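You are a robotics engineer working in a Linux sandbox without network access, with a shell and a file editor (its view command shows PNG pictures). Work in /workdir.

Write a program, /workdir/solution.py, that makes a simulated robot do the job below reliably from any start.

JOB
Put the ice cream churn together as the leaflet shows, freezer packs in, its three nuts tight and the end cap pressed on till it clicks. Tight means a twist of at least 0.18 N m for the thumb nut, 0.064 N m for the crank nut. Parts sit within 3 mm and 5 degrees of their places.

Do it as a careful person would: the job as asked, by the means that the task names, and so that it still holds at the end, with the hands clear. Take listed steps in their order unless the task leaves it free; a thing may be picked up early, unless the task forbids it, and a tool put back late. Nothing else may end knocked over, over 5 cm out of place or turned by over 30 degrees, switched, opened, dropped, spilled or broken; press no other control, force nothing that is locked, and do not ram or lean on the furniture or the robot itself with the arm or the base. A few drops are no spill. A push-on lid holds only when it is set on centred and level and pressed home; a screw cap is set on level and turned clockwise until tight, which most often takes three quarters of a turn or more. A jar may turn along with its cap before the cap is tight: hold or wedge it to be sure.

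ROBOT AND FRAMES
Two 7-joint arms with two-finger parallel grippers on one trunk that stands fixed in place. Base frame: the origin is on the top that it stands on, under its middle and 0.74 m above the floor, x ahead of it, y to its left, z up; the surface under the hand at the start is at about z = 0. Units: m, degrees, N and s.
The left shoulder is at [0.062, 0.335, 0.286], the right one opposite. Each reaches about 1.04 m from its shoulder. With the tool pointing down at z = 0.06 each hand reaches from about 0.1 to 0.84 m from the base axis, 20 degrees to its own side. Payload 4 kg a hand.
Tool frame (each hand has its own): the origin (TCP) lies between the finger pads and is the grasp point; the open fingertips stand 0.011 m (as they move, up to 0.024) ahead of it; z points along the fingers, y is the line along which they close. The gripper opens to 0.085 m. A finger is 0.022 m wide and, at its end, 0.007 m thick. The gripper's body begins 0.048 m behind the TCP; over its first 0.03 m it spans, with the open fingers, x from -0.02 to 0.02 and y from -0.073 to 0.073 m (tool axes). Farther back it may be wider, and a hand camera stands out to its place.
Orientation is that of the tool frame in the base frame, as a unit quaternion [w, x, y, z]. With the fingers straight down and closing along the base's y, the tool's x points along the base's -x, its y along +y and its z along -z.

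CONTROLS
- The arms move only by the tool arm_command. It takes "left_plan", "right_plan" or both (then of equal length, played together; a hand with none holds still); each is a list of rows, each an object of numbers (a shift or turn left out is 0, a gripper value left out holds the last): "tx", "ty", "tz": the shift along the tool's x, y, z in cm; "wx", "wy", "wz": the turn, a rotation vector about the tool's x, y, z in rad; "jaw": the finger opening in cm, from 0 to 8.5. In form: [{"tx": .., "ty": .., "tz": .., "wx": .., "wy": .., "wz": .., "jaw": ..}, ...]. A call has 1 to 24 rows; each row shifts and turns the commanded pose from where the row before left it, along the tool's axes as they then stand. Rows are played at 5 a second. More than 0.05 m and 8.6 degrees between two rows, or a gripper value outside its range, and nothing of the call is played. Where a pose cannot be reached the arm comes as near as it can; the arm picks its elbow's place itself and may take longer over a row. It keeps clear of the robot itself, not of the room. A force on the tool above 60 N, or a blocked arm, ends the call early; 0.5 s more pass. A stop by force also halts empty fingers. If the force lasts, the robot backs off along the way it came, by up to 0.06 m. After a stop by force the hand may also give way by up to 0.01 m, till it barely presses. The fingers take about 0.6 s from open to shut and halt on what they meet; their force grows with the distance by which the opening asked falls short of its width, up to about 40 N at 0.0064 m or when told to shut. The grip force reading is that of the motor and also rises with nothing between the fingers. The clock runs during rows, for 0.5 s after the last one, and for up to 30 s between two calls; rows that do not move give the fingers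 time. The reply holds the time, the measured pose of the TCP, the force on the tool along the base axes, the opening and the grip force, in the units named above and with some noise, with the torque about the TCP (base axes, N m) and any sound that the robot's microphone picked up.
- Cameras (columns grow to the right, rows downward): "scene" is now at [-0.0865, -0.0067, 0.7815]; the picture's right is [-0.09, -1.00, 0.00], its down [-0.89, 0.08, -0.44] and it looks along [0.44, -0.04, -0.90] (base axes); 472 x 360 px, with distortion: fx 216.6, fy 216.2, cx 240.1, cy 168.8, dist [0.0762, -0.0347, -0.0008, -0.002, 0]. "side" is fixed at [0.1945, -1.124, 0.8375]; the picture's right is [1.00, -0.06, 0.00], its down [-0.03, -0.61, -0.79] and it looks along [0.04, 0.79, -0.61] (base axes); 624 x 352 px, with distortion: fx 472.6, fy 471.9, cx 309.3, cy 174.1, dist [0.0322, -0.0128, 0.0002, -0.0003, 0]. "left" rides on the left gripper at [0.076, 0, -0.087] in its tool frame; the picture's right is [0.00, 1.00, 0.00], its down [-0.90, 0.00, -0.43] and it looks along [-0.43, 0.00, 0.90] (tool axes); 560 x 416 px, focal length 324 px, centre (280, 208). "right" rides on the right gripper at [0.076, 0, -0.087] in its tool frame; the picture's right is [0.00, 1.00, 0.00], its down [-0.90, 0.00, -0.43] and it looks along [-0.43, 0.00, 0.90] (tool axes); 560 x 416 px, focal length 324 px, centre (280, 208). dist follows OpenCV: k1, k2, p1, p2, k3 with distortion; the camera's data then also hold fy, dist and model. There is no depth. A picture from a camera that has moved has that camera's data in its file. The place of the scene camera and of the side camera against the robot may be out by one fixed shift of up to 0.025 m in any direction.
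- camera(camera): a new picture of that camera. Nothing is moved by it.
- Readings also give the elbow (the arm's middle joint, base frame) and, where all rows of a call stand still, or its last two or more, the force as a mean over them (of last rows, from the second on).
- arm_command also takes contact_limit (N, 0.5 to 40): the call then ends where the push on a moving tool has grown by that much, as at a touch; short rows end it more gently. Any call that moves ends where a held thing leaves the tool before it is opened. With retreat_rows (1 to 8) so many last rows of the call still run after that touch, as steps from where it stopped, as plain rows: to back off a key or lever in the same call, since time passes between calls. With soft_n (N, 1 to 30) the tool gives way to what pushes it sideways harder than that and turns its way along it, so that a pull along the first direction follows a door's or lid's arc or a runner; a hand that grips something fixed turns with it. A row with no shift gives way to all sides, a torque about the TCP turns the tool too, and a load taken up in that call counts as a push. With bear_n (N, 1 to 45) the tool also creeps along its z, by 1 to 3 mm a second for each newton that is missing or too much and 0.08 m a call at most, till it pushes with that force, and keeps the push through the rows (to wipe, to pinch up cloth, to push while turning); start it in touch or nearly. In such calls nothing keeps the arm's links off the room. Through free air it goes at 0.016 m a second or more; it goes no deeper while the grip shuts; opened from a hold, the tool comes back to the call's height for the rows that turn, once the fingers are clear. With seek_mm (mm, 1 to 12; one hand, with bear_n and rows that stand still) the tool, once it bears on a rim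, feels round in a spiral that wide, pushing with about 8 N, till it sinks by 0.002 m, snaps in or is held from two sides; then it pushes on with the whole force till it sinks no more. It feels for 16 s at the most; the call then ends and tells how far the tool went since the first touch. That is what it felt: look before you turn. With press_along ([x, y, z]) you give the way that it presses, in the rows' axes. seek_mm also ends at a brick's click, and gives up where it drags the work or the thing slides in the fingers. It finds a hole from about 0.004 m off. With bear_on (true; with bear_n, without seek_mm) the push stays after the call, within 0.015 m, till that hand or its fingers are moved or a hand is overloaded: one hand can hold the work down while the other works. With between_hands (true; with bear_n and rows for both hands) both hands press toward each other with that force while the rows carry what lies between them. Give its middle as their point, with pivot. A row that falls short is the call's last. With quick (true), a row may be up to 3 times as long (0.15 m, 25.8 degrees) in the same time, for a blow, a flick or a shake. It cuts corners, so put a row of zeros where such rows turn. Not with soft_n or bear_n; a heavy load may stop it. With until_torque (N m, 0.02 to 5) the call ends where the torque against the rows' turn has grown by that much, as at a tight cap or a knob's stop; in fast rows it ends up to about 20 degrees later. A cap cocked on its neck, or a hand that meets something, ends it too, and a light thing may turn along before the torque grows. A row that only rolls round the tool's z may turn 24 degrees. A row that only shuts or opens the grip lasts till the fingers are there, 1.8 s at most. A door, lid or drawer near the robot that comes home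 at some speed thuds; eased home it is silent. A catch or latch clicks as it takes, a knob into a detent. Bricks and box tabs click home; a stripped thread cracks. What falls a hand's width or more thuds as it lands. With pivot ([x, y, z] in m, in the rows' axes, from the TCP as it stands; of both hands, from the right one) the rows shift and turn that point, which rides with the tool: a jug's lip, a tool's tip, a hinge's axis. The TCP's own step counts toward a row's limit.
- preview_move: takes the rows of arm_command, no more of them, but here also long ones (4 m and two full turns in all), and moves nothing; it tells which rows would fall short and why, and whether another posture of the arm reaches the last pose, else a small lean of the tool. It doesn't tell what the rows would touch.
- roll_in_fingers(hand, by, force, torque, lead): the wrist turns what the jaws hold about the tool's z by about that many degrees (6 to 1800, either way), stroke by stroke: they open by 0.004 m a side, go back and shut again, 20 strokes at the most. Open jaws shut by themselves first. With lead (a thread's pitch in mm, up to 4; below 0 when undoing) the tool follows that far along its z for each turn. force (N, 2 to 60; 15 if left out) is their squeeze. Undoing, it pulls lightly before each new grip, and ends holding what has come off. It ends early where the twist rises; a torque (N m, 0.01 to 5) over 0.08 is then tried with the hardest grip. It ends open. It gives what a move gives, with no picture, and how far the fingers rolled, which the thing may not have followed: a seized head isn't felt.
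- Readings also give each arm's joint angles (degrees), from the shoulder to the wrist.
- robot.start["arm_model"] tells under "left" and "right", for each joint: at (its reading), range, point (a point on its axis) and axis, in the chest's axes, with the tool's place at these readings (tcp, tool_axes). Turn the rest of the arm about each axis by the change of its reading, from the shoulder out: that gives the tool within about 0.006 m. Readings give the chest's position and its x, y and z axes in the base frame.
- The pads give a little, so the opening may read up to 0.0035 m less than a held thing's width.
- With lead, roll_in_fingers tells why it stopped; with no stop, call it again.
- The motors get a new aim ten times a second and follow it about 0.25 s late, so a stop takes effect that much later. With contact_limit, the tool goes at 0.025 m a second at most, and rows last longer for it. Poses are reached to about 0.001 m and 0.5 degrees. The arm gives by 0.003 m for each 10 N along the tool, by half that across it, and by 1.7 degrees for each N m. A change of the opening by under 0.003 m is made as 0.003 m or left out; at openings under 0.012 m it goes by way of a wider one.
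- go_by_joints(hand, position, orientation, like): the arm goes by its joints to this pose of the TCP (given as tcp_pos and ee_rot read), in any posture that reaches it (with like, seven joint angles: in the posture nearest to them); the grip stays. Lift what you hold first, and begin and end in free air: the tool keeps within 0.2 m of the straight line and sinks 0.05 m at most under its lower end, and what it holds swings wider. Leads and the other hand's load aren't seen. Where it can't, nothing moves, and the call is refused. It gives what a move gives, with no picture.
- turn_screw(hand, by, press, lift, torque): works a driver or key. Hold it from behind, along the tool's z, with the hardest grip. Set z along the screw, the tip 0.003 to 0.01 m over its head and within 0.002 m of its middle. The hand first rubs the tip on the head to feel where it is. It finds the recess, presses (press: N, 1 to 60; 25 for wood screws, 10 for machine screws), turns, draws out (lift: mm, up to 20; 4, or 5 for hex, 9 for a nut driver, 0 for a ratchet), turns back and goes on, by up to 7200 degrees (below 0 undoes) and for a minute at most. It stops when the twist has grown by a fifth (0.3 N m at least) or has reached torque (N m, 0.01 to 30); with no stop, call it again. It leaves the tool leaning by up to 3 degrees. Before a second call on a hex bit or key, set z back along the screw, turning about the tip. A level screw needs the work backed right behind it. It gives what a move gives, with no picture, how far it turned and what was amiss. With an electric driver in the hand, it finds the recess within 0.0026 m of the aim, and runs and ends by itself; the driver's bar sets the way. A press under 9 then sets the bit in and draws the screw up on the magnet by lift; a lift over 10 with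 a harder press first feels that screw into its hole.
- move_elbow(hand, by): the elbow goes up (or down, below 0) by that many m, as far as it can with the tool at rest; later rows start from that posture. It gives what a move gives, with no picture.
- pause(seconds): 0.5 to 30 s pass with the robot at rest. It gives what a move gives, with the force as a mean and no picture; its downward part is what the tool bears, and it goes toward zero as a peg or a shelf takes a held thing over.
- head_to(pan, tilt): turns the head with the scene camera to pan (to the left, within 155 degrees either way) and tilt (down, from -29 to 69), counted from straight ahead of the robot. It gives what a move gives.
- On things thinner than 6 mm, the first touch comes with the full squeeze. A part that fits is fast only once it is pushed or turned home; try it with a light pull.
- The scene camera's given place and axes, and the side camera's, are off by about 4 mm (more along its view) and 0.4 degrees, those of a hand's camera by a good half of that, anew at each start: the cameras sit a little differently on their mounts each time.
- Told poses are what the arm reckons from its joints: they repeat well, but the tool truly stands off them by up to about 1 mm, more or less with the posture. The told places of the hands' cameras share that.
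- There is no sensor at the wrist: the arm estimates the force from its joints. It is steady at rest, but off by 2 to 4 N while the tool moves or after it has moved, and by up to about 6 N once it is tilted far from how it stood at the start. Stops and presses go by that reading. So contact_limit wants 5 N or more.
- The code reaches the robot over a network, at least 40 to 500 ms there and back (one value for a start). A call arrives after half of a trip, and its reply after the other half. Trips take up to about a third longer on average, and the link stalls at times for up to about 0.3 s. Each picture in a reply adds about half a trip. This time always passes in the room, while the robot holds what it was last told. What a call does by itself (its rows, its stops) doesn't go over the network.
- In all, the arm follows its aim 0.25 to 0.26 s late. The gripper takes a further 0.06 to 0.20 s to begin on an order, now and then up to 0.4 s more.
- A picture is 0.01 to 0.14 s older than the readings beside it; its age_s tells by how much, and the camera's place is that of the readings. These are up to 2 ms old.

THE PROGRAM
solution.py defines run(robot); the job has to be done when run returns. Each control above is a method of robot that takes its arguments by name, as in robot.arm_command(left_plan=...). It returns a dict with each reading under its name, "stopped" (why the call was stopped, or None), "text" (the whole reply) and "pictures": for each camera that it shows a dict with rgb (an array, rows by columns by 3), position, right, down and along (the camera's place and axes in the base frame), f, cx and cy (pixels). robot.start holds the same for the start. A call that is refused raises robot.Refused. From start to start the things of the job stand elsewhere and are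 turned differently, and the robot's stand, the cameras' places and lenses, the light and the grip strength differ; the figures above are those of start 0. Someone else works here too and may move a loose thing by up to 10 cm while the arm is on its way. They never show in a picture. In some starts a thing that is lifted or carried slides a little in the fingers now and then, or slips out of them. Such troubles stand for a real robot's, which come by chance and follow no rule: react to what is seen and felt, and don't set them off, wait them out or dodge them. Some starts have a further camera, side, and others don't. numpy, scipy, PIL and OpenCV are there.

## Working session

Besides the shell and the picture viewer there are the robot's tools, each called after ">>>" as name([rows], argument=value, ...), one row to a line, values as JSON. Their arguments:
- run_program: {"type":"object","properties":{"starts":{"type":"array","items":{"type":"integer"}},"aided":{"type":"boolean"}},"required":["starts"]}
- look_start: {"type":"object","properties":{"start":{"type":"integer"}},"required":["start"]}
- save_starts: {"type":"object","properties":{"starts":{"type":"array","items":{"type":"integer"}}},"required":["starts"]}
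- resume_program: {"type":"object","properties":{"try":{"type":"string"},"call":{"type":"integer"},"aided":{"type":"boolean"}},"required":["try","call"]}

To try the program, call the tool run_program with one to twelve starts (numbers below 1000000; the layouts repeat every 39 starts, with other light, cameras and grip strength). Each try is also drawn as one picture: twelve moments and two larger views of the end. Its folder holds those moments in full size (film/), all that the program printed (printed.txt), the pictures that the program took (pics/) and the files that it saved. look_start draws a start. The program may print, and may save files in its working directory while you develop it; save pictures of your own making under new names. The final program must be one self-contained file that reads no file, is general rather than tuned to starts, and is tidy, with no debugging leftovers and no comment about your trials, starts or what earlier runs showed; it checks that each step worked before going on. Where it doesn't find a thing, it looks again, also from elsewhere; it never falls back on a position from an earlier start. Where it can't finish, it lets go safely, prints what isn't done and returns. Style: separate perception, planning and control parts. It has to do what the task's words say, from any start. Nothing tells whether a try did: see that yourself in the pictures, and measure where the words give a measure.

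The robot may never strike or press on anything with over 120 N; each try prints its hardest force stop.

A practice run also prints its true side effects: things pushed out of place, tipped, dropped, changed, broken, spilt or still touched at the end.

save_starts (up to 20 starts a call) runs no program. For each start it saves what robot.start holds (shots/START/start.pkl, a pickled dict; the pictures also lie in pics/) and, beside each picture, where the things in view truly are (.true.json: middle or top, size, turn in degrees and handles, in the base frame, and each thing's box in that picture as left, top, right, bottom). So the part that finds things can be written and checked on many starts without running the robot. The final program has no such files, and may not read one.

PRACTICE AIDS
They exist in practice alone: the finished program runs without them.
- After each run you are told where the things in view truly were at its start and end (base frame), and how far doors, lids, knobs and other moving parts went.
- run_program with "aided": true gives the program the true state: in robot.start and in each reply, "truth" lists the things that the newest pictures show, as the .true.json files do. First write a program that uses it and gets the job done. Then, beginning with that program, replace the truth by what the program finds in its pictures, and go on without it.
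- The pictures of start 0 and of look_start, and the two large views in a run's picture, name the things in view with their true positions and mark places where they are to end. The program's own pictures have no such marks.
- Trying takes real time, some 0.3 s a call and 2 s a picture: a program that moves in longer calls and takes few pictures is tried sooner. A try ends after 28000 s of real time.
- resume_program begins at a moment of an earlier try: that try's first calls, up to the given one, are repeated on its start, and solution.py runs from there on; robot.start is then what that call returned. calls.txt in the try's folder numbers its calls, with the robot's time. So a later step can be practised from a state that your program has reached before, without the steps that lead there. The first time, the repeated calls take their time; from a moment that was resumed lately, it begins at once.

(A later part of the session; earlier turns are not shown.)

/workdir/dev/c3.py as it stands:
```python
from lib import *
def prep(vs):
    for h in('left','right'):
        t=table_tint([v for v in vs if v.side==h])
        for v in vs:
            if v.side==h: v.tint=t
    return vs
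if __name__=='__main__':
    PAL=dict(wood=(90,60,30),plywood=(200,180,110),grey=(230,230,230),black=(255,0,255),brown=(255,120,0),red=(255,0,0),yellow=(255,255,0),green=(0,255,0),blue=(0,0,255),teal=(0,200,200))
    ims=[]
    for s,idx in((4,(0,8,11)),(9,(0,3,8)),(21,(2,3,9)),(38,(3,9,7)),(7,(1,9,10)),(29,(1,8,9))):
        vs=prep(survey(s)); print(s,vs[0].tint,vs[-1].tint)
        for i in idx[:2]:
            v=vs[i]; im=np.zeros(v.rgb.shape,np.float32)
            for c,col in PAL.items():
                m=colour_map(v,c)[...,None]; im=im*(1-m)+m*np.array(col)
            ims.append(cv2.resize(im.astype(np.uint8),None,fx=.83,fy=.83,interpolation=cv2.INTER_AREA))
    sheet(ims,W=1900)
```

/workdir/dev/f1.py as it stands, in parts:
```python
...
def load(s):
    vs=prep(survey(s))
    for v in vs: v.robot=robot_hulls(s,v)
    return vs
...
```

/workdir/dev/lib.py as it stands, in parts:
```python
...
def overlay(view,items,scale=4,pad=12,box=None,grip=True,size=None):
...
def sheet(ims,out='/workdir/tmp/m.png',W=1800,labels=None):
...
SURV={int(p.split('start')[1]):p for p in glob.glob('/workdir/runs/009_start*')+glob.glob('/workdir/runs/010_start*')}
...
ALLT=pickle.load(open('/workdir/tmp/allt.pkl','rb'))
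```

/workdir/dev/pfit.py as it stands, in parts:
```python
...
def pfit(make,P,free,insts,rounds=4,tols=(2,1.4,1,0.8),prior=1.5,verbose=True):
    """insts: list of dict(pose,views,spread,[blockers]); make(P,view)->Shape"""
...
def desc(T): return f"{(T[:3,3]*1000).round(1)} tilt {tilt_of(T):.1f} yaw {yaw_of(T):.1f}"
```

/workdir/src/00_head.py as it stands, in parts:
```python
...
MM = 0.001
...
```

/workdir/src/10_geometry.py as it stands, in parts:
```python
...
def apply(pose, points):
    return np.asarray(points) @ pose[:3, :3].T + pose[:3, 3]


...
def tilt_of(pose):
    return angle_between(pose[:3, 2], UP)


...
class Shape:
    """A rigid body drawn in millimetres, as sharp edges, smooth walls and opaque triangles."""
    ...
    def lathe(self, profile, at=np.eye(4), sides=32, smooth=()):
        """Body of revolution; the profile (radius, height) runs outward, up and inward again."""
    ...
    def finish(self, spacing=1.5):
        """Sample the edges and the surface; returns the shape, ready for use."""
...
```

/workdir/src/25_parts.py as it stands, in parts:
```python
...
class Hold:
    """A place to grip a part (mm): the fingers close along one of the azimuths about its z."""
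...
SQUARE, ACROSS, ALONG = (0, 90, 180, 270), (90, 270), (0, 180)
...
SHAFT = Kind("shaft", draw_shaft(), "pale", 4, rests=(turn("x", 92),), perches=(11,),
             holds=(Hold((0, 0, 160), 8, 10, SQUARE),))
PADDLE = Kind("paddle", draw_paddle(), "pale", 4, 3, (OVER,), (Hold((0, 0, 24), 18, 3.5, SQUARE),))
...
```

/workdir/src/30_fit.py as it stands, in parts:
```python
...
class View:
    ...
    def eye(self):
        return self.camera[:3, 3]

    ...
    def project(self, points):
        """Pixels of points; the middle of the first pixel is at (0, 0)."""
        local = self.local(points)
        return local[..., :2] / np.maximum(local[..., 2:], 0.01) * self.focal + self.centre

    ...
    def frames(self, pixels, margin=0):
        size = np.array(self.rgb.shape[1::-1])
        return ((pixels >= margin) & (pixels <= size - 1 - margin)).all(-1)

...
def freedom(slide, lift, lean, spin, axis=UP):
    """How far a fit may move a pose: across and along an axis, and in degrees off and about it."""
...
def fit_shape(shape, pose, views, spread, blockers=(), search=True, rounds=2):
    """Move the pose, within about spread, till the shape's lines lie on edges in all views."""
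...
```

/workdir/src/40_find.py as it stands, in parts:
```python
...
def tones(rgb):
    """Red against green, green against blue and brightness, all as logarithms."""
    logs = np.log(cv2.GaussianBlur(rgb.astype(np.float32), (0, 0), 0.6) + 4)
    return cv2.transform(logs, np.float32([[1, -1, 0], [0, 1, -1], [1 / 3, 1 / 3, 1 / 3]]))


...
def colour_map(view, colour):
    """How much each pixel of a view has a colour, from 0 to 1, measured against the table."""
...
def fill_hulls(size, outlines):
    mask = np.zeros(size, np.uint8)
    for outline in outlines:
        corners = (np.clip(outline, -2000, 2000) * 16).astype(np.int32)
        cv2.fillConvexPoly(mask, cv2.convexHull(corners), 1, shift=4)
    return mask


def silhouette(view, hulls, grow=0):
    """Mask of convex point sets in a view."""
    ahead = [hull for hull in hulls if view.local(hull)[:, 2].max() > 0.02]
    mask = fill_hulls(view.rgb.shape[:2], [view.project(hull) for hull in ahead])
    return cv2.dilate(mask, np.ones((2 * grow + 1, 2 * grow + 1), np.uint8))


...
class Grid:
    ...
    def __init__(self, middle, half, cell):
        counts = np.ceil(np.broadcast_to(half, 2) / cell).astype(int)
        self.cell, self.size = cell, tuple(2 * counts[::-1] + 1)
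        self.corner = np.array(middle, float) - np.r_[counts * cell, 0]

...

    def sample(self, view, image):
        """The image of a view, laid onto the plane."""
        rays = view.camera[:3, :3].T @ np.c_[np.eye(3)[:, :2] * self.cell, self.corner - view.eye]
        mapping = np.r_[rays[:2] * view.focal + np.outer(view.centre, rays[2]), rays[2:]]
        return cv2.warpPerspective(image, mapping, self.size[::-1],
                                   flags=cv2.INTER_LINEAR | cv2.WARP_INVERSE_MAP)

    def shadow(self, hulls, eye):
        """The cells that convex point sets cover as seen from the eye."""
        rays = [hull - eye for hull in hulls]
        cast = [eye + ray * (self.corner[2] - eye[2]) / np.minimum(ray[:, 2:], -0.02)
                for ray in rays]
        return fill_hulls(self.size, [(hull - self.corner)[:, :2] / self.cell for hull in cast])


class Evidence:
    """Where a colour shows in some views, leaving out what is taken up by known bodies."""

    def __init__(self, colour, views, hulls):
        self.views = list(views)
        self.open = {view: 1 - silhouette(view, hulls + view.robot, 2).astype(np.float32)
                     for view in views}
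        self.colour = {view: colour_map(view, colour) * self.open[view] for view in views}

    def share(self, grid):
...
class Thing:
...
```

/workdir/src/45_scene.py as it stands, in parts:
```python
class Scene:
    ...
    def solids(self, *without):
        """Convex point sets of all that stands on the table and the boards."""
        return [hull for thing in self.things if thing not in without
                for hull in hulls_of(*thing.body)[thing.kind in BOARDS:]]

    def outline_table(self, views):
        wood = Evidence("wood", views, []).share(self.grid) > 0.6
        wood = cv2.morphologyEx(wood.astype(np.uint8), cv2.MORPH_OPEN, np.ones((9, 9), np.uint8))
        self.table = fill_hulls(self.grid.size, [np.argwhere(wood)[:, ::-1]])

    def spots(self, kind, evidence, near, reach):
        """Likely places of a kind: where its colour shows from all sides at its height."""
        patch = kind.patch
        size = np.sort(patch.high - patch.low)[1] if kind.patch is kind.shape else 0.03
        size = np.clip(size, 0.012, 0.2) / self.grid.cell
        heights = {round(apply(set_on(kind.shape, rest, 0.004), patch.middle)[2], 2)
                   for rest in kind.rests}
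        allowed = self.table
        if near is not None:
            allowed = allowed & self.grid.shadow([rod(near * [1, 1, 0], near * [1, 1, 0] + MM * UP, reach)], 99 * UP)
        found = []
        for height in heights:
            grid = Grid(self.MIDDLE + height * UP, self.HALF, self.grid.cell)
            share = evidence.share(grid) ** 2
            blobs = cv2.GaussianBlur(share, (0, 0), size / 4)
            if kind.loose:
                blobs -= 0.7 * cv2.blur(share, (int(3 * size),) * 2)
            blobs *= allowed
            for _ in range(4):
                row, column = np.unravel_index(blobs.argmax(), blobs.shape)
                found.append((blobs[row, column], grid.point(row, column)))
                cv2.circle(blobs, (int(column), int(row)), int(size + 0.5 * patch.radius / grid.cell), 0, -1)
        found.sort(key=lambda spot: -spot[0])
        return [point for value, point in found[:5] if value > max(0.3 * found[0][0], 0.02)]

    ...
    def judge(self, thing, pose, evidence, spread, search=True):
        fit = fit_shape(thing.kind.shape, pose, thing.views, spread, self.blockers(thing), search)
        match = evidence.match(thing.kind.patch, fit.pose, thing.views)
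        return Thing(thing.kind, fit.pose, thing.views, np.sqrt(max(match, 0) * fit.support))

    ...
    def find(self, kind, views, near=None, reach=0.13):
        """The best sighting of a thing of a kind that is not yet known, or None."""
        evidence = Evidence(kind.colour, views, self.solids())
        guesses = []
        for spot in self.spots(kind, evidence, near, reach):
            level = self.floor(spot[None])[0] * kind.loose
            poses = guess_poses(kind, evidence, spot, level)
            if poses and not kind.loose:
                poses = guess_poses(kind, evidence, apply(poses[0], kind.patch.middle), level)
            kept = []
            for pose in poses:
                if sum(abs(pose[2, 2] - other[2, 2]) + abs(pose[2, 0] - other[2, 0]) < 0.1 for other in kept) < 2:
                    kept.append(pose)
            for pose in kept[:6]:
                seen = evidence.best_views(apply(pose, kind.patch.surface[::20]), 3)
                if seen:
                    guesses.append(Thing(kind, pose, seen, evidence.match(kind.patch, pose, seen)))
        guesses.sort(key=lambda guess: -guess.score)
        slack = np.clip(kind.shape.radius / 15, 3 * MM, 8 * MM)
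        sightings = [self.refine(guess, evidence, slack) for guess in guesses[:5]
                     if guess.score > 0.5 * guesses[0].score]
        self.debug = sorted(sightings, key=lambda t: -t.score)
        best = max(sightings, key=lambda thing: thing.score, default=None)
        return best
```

```bash
cd /workdir; python - <<'E'
p='/workdir/src/40_find.py'; s=open(p).read()
a=s.index('    def sample(self, view, image):'); b=s.index('    def shadow(')
s=s[:a]+'''    def _mapping(self, view):
        rays = view.camera[:3, :3].T @ np.c_[np.eye(3)[:, :2] * self.cell, self.corner - view.eye]
        return np.r_[rays[:2] * view.focal + np.outer(view.centre, rays[2]), rays[2:]]

    def sample(self, view, image):
        """An image of a view, laid onto the plane."""
        return cv2.warpPerspective(image, self._mapping(view), self.size[::-1],
                                   flags=cv2.INTER_LINEAR | cv2.WARP_INVERSE_MAP)

    def show(self, view, values):
        """Values of the cells as they appear in a view."""
        return cv2.warpPerspective(values, self._mapping(view), view.rgb.shape[1::-1])

'''+s[b:]
s=s.replace('''    def __init__(self, colour, views, hulls):
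        self.views = list(views)
        self.open = {view: 1 - silhouette(view, hulls + view.robot, 2).astype(np.float32)
                     for view in views}
''','''    def __init__(self, colour, views, hulls, grid, table):
        self.views = list(views)
        self.open = {view: (grid.show(view, table) > silhouette(view, hulls + view.robot, 2))
                     .astype(np.float32) for view in views}
''')
s=s.replace('''leaving out what is taken up by known bodies."""''','''within the table and beside known bodies."""''')
open(p,'w').write(s)
p='/workdir/src/45_scene.py'; s=open(p).read()
s=s.replace('''Evidence("wood", views, []).share''','''self.evidence("wood", views).share''')
s=s.replace('''    def outline_table(self, views):''','''    def evidence(self, colour, views, *without):
        return Evidence(colour, views, self.solids(*without), self.grid, self.table)

    def outline_table(self, views):''')
s=s.replace('''evidence = Evidence(kind.colour, views, self.solids())''','''evidence = self.evidence(kind.colour, views)''')
s=s.replace('''        size = np.sort(patch.high - patch.low)[1] if kind.patch is kind.shape else 0.03
        size = np.clip(size, 0.012, 0.2) / self.grid.cell
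''','''        size = np.clip(np.sort(np.ptp(patch.hulls[0], axis=0))[1], 0.015, 0.2) / self.grid.cell
''')
s=s.replace('''        self.table = fill_hulls(self.grid.size, [np.argwhere(wood)[:, ::-1]])''','''        hull = fill_hulls(self.grid.size, [np.argwhere(wood)[:, ::-1]])
        self.table = cv2.erode(hull, np.ones((5, 5), np.uint8))''')
s=s.replace('''        return Thing(thing.kind, fit.pose, thing.views, np.sqrt(max(match, 0) * fit.support))''','''        oddness = 0.03 * tilt_of(fit.pose) / 90
        return Thing(thing.kind, fit.pose, thing.views, np.sqrt(max(match, 0) * fit.support) - oddness)''')
open(p,'w').write(s)
p='/workdir/src/25_parts.py'; s=open(p).read()
s=s.replace('''             holds=(Hold((0, 0, 160), 8, 10, SQUARE),))''','''             holds=(Hold((0, 0, 160), 8, 10, SQUARE),),
             patch=Shape().lathe([(10, 14.5), (10, 17.7)]).finish(1))''')
open(p,'w').write(s)
E
cd dev; (python f1.py 0 1 4 5 7 9 12 > ../tmp/a.txt &  python f1.py 16 19 21 24 29 30 38 > ../tmp/b.txt; wait); cat ../tmp/a.txt ../tmp/b.txt
```

```text
0 shaft [ 0.362 -0.389  0.098] tilt 0 yaw 5 BAD e[-100.2 -538.7   -3. ] tilt0 ye5 [0.4, 0.38, 0.37, 0.37, 0.33] 0.9s
0 29s .79 .74 .71 .75 .92 .75 .74 .67 .74 .82 .77 .40 .88 .77 .71 .82 .78 .83 .82 .87 .85 .76
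1 shaft [ 0.226 -0.296  0.098] tilt 0 yaw 72 BAD e[-235.9 -596.3   -3. ] tilt0 ye-18 [0.54, 0.52, 0.38, 0.13, -0.01] 1.2s
1 crank nut [ 0.225 -0.296  0.018] tilt 6 yaw 0  [0.32, 0.28, 0.22, 0.22] 0.5s
1 crank [ 0.313 -0.32   0.042] tilt 2 yaw -19 BAD e[1.5 5.7 4.3] tilt18 ye3 [0.7, 0.69, 0.63, 0.57, 0.56] 1.7s
1 29s .70 .77 .60 .73 .88 .66 .63 .63 .63 .88 .77 .54 .82 .81 .32 .78 .78 .75 .70 .85 .73 .73
4 shaft [ 0.222 -0.456  0.098] tilt 0 yaw 54 BAD e[-230.  -594.5   -3. ] tilt0 ye-36 [0.53, 0.52, 0.42, -0.01, -0.01] 0.9s
4 crank nut [ 0.224 -0.457  0.018] tilt 180 yaw 179  [0.37, 0.34, 0.33, 0.33, 0.3] 0.5s
4 30s .74 .71 .68 .74 .92 .72 .67 .67 .64 .89 .74 .53 .89 .88 .37 .79 .75 .77 .74 .85 .79 .66
5 shaft [ 0.26  -0.254  0.098] tilt 0 yaw 24 BAD e[-202.5 -603.5   -3. ] tilt0 ye24 [0.59, 0.58, 0.49, -0.01, -0.01] 1.5s
5 28s .78 .72 .68 .74 .85 .75 .66 .64 .61 .90 .76 .59 .84 .83 .50 .82 .80 .76 .82 .83 .87 .74
7 shaft [ 0.225 -0.298  0.101] tilt 0 yaw 85 BAD e[-237.1 -598.2   -0. ] tilt0 ye-5 [0.56, 0.54, 0.45, 0.23, 0.1] 1.6s
7 crank grip [ 0.421 -0.323  0.021] tilt 7 yaw 0 BAD e[80.3 24.8 10.1] tilt95 ye0 [0.4, 0.4, 0.37, 0.37, 0.36] 0.6s
7 27s .80 .79 .66 .74 .89 .73 .69 .70 .68 .91 .78 .56 .85 .85 .47 .80 .82 .79 .77 .84 .40 .75
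9 shaft [ 0.181 -0.485  0.09 ] tilt 0 yaw 78 BAD e[-281.2 -634.9  -11. ] tilt0 ye-12 [0.5, 0.47, 0.46, 0.43, 0.37] 0.7s
9 bushing [ 0.698 -0.302  0.013] tilt 43 yaw 121 BAD e[516.5 185.4  -1.2] tilt90 ye0 [0.42, 0.41, 0.41, 0.4, 0.4] 0.5s
9 25s .76 .76 .67 .76 .92 .75 .69 .66 .65 .87 .76 .50 .89 .88 .75 .79 .77 .74 .81 .42 .72 .70
12 shaft [ 0.196 -0.254  0.098] tilt 0 yaw 60 BAD e[-277.8 -611.8   -3. ] tilt0 ye-32 [0.52, 0.47, 0.46, 0.43, 0.33] 0.8s
12 27s .78 .77 .62 .75 .92 .72 .71 .68 .67 .90 .76 .52 .90 .87 .81 .81 .80 .78 .85 .85 .76 .73
16 shaft [ 0.202 -0.136  0.095] tilt 7 yaw 6 BAD e[-260.2 -586.2   -5.8] tilt0 ye6 [0.57, 0.56, 0.45, 0.28, 0.25] 1.2s
16 thumb nut [0.179 0.643 0.007] tilt 0 yaw 21 BAD e[-1.4  0.6 -2. ] tilt14 ye0 [0.84, 0.84, 0.83, 0.83, 0.78] 0.5s
16 29s .72 .72 .57 .75 .85 .69 .69 .67 .65 .90 .77 .57 .84 .82 .48 .78 .79 .80 .78 .86 .81 .67
19 shaft [ 0.184 -0.025  0.101] tilt 0 yaw 42 BAD e[-285.2 -478.     0. ] tilt0 ye41 [0.46, 0.44, 0.44, 0.42, 0.1] 1.1s
19 crank grip [ 0.158 -0.024  0.012] tilt 90 yaw -3 BAD e[-341.4   71.8    0.7] tilt95 ye0 [0.52, 0.52, 0.5, 0.5, 0.47] 0.7s
19 29s .80 .75 .61 .74 .82 .74 .70 .71 .69 .89 .80 .46 .85 .84 .78 .82 .80 .74 .81 .87 .52 .73
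21 shaft [ 0.395 -0.297  0.099] tilt 4 yaw 79 BAD e[ -66.7 -447.    -2.1] tilt0 ye-11 [0.42, 0.42, 0.36, 0.35, 0.31] 0.8s
21 crank grip [ 0.192 -0.476  0.012] tilt 90 yaw -89 BAD e[ -5.    1.9 -11.3] tilt0 ye0 [0.46, 0.45, 0.31, 0.31, 0.3] 1.0s
21 31s .72 .72 .65 .74 .79 .69 .67 .66 .70 .87 .75 .42 .82 .81 .65 .78 .77 .68 .79 .85 .46 .74
24 shaft [ 0.18  -0.145  0.087] tilt 4 yaw 36 BAD e[-267.4 -595.2  -14.3] tilt0 ye33 [0.45, 0.43, 0.42, 0.42, -0.01] 0.8s
24 bushing [0.658 0.52  0.014] tilt 82 yaw -159 BAD e[485.5 664.4   2. ] tilt53 ye0 [0.6, 0.59, 0.56, 0.54, 0.44] 0.3s
24 28s .76 .67 .49 .75 .84 .59 .69 .63 .63 .85 .78 .45 .76 .62 .78 .77 .79 .77 .81 .60 .79 .78
29 shaft [ 0.468 -0.505  0.095] tilt 2 yaw 72 BAD e[  -2.9 -667.8   -6.2] tilt0 ye-20 [0.6, 0.58, 0.56, 0.55, 0.52] 0.8s
29 crank [ 0.735 -0.323  0.032] tilt 0 yaw 155 BAD e[223.5 180.5  22. ] tilt90 ye0 [0.57, 0.51, 0.49, 0.49, 0.47] 0.8s
29 crank grip [ 0.179 -0.452  0.012] tilt 90 yaw 179 BAD e[  2.5   7.7 -11.3] tilt0 ye0 [0.49, 0.49, 0.49, 0.48, 0.47] 0.7s
29 31s .80 .77 .62 .76 .93 .67 .68 .67 .63 .90 .78 .60 .88 .88 .77 .78 .78 .77 .57 .83 .49 .70
30 shaft [ 0.191 -0.452  0.098] tilt 0 yaw 12 BAD e[-270.8 -601.5   -3. ] tilt0 ye12 [0.49, 0.48, 0.43, 0.34, 0.34] 1.3s
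30 crank nut [ 0.191 -0.452  0.018] tilt 0 yaw -0  [0.43, 0.39, 0.33, 0.32, 0.3] 0.7s
30 crank grip [ 0.501 -0.219  0.012] tilt 90 yaw -179 BAD e[-28.7 224.1   0.7] tilt95 ye0 [0.5, 0.5, 0.5, 0.5, 0.45] 0.6s
30 27s .78 .71 .68 .73 .96 .75 .66 .70 .67 .92 .75 .49 .92 .89 .43 .78 .76 .72 .79 .83 .50 .73
38 shaft [ 0.402 -0.483  0.084] tilt 4 yaw 60 BAD e[ -58.9 -634.9  -17. ] tilt0 ye-32 [0.45, 0.41, 0.24, 0.22, 0.08] 0.7s
38 bushing [0.694 0.194 0.014] tilt 90 yaw -167 BAD e[289.6 667.9   2. ] tilt59 ye0 [0.54, 0.53, 0.53, 0.53, 0.51] 0.3s
38 25s .76 .68 .65 .77 .81 .68 .66 .66 .62 .88 .77 .45 .84 .83 .74 .82 .80 .76 .82 .54 .65 .65
```

```bash
cd /workdir/dev; cat > f2.py <<'E'
from f1 import *
def crops(s,p,colour,n=2,half=0.04,size=150):
    vs=load(s); p=np.array(p); out=[]
    vs=[v for v in vs if v.frames(v.project(p[None]),10)[0] and not silhouette(v,v.robot,3)[tuple(v.project(p).astype(int)[::-1])]]
    for v in sorted(vs,key=lambda v:np.linalg.norm(v.eye-p))[:n]:
        u=v.project(p); h=half*v.focal/np.linalg.norm(v.eye-p); M=np.array([[size/2/h,0,size/2-u[0]*size/2/h],[0,size/2/h,size/2-u[1]*size/2/h]])
        out.append(cv2.warpAffine(v.rgb,M,(size,size),flags=cv2.INTER_CUBIC))
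        out.append(np.dstack([cv2.warpAffine((colour_map(v,colour)*255).astype(np.uint8),M,(size,size))]*3))
    return out
if __name__=='__main__':
    ims=[];L=[]
    for s,p,c in((7,(.341,-.348,.011),'brown'),(19,(.499,-.096,.011),'brown'),(21,(.197,-.478,.023),'brown'),(29,(.177,-.46,.023),'brown'),(30,(.53,-.443,.011),'brown'),(38,(.531,-.471,.011),'brown'),(24,(.658,.52,.014),'pale'),(9,(.698,-.302,.013),'pale'),(29,(.511,-.503,.01),'pale'),(1,(.312,-.326,.02),'pale'),(24,(.173,-.144,.012),'pale'),(38,(.404,-.474,.012),'pale')):
        o=crops(s,p,c,3); o+=[np.zeros_like(o[0])]*(6-len(o)); ims+=o; L+=[s]*6
    sheet(ims,W=1830,labels=L)
E
python f2.py
```

```text
(no output)
```

View /workdir/tmp/m.png

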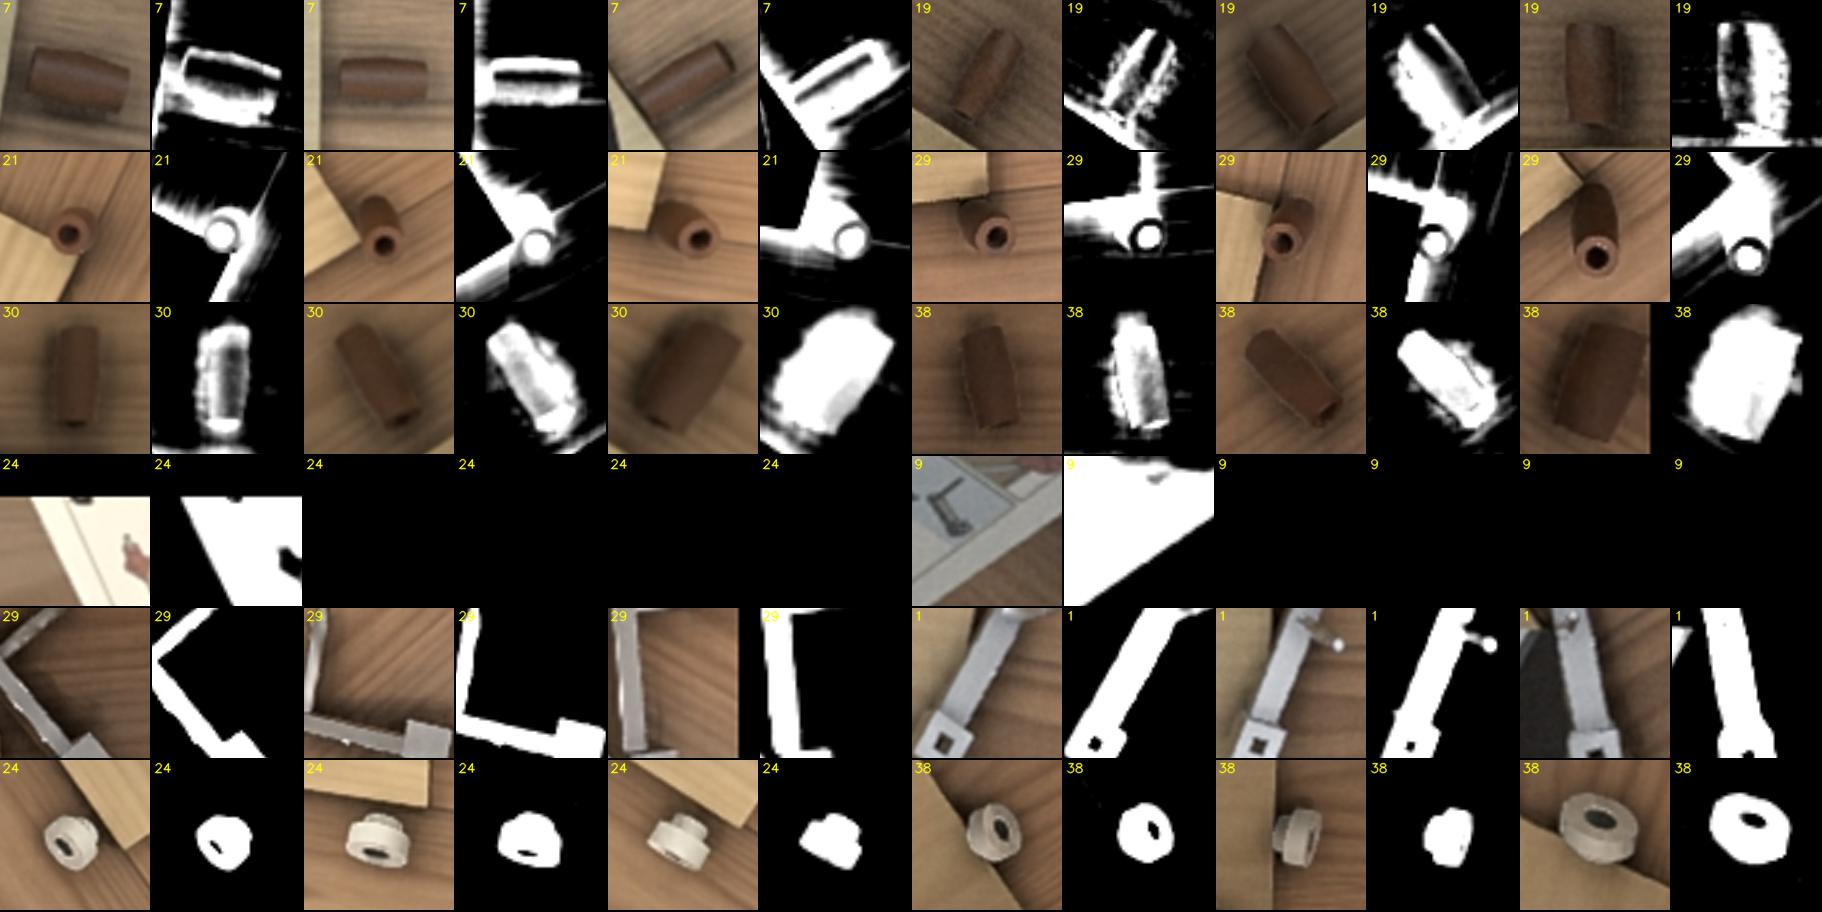

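```bash
cd /workdir/dev; cat > c4.py <<'E'
from f1 import *
for s in sorted(SURV):
    vs=load(s); x=[t for t in ALLT[s] if t['name']=='crank grip'][0]; p=np.array(x['centre'])+[0,0,0.004]
    vs=[v for v in vs if v.frames(v.project(p[None]),25)[0] and not silhouette(v,v.robot,12)[tuple(v.project(p).astype(int)[::-1])]]
    G=[];B=[]
    for v in sorted(vs,key=lambda v:np.linalg.norm(v.eye-p))[:3]:
        t=tones(v.rgb)-np.float32([*v.tint,0]); u=v.project(p).round().astype(int)
        t[...,2]-=np.median(t[u[1]-22:u[1]+22,u[0]-22:u[0]+22,2])
        G.append(t[u[1]-4:u[1]+5,u[0]-4:u[0]+5].reshape(-1,3))
        w=t[(np.hypot(t[...,0],t[...,1])<0.15)&(t[...,0]-t[...,1]>-0.04)]; B.append(w)
    G=np.concatenate(G);B=np.concatenate(B); q=lambda x:np.percentile(x,[10,50,90]).round(2)
    print(s,x['tilt'],'a-b',q(G[:,0]-G[:,1]),'a',q(G[:,0]),'l',q(G[:,2]),' wood a-b',np.percentile(B[:,0]-B[:,1],[90,99]).round(2),'a',np.percentile(B[:,0],[90,99]).round(2),vs[0].tint.round(2))
E
python c4.py; cat > m4.py <<'E'
from f1 import *
from pfit import pfit,desc
def lf(P):
    s=Shape(); w=P['w']
    s.edges=[np.array(e)*MM for e in([(0,-w,P['t']),(0,w,P['t'])],[(0,-w,P['t']),(P['L'],-w,P['H'])],[(0,w,P['t']),(P['L'],w,P['H'])],[(P['L'],-w,P['H']),(P['L'],w,P['H'])])]
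    s.triangles=[np.array([[0,0,0],[0,0,1e-4],[1e-4,0,0]])]
    s.finish(3); s.middle=np.array([.08,0,.1]); s.radius=.25; return s
ims=[]
for s in(9,24,21):
    vs=load(s); T=dict(pickle.load(open(f'/workdir/tmp/found{s}.pkl','rb')))['leaflet']; print(desc(T))
    vs=sorted(vs,key=lambda v:-v.frames(v.project(apply(T,LEAFLET.shape.surface))).mean())[:3]
    P=dict(w=210,t=2,L=173,H=250)
    ims+=[overlay(v,[(lf(P),T)],1,box=np.array([0,0,560,416])) for v in vs]
sheet(ims,W=1700)
E
python m4.py
```

```text
0 0 a-b [-0.01  0.07  0.11] a [0.02 0.12 0.21] l [-1.77 -0.92 -0.42]  wood a-b [0.02 0.04] a [0.02 0.04] [0.2  0.22]
1 0 a-b [-0.02  0.05  0.11] a [0.02 0.09 0.16] l [-0.98 -0.61 -0.33]  wood a-b [0.02 0.04] a [0.02 0.04] [0.22 0.22]
4 0 a-b [0.03 0.06 0.09] a [0.05 0.13 0.17] l [-1.3  -0.83 -0.41]  wood a-b [0.01 0.03] a [0.01 0.03] [0.15 0.19]
5 0 a-b [0.03 0.09 0.14] a [0.   0.06 0.16] l [-1.57 -0.74 -0.33]  wood a-b [0.03 0.06] a [0.02 0.05] [0.22 0.27]
7 95 a-b [0.08 0.11 0.13] a [0.03 0.07 0.13] l [-0.3  -0.11  0.03]  wood a-b [0.02 0.04] a [0.02 0.03] [0.15 0.19]
9 0 a-b [-0.02  0.06  0.11] a [0.03 0.07 0.19] l [-1.7  -0.52 -0.22]  wood a-b [0.02 0.05] a [0.02 0.05] [0.2 0.2]
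12 0 a-b [0.   0.06 0.11] a [0.03 0.09 0.17] l [-1.44 -0.53 -0.2 ]  wood a-b [0.02 0.04] a [0.02 0.04] [0.19 0.23]
16 0 a-b [0.02 0.08 0.15] a [0.04 0.1  0.17] l [-1.22 -0.79 -0.43]  wood a-b [0.03 0.06] a [0.02 0.05] [0.21 0.21]
19 95 a-b [0.06 0.09 0.13] a [0.09 0.12 0.14] l [-0.26 -0.14 -0.06]  wood a-b [0.04 0.07] a [0.02 0.05] [0.2  0.23]
21 0 a-b [0.   0.09 0.11] a [0.06 0.11 0.19] l [-1.14 -0.52 -0.16]  wood a-b [0.01 0.03] a [0.02 0.04] [0.25 0.29]
24 0 a-b [0.04 0.1  0.12] a [0.01 0.08 0.22] l [-1.52 -0.66 -0.34]  wood a-b [0.02 0.04] a [0.02 0.04] [0.22 0.26]
29 0 a-b [-0.01  0.09  0.12] a [0.02 0.1  0.22] l [-1.44 -0.62 -0.05]  wood a-b [0.02 0.03] a [0.02 0.04] [0.27 0.26]
30 95 a-b [0.07 0.09 0.11] a [0.08 0.1  0.12] l [-0.31 -0.21 -0.15]  wood a-b [0.02 0.05] a [0.01 0.04] [0.23 0.31]
38 95 a-b [0.05 0.08 0.11] a [0.07 0.08 0.1 ] l [-0.35 -0.3  -0.24]  wood a-b [0.01 0.04] a [0.02 0.04] [0.28 0.29]
[524.4 -33.9  -0. ] tilt 0.0 yaw 0.3
[518.2 260.9  -0. ] tilt 0.0 yaw 0.6
[514. -46.  -0.] tilt 0.0 yaw 2.1
```

View /workdir/tmp/m.png

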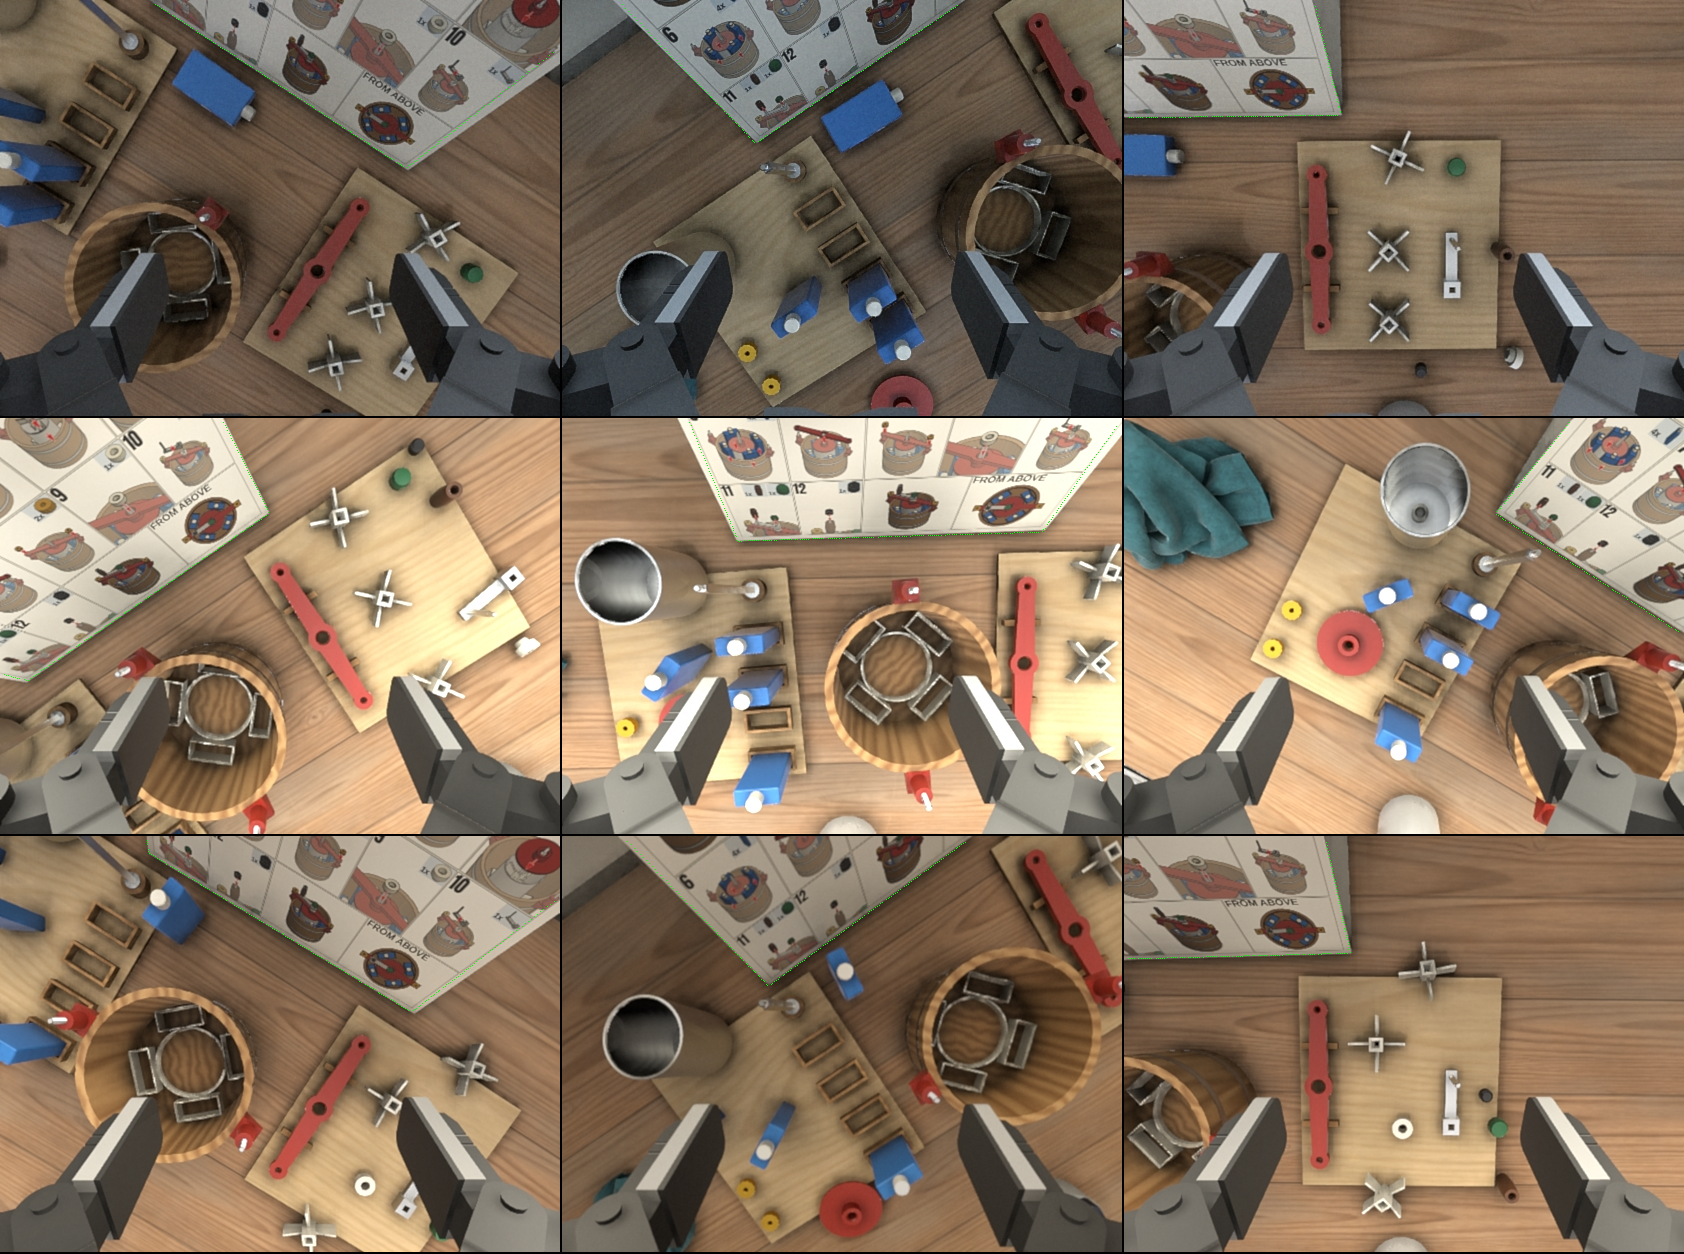

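```bash
cd /workdir/dev; cat >> m4.py <<'E'
I=[]
for s in(9,24,21,0,5):
    vs=load(s); T=dict(pickle.load(open(f'/workdir/tmp/found{s}.pkl','rb')))['leaflet']
    vs=sorted(vs,key=lambda v:-v.frames(v.project(apply(T,LEAFLET.shape.surface))).mean())[:4]
    I.append(dict(pose=T,views=vs,spread=freedom(.004,.0001,.01,.6)))
for L in(135,148,160,173):
    P=dict(w=210,t=2,L=L,H=np.sqrt(297**2-L*L)); print(L,[round(fit_shape(lf(P),i['pose'],i['views'],i['spread']).support,2) for i in I])
P=dict(w=210,t=2,L=148,H=257)
for i in I: i['pose']=fit_shape(lf(P),i['pose'],i['views'],i['spread']).pose
print(pfit(lf,P,['w','L'],I,rounds=5,prior=5))
E
python m4.py | tail -6
```

```text
135 [0.78, 0.65, 0.7, 0.77, 0.73]
148 [0.79, 0.65, 0.75, 0.79, 0.74]
160 [0.75, 0.63, 0.68, 0.73, 0.69]
173 [0.74, 0.63, 0.67, 0.73, 0.68]
rms 0.353 {'w': (210.51, 0.05), 'L': (142.34, 0.38)}
{'w': 210.51, 't': 2, 'L': 142.34, 'H': 257}
```

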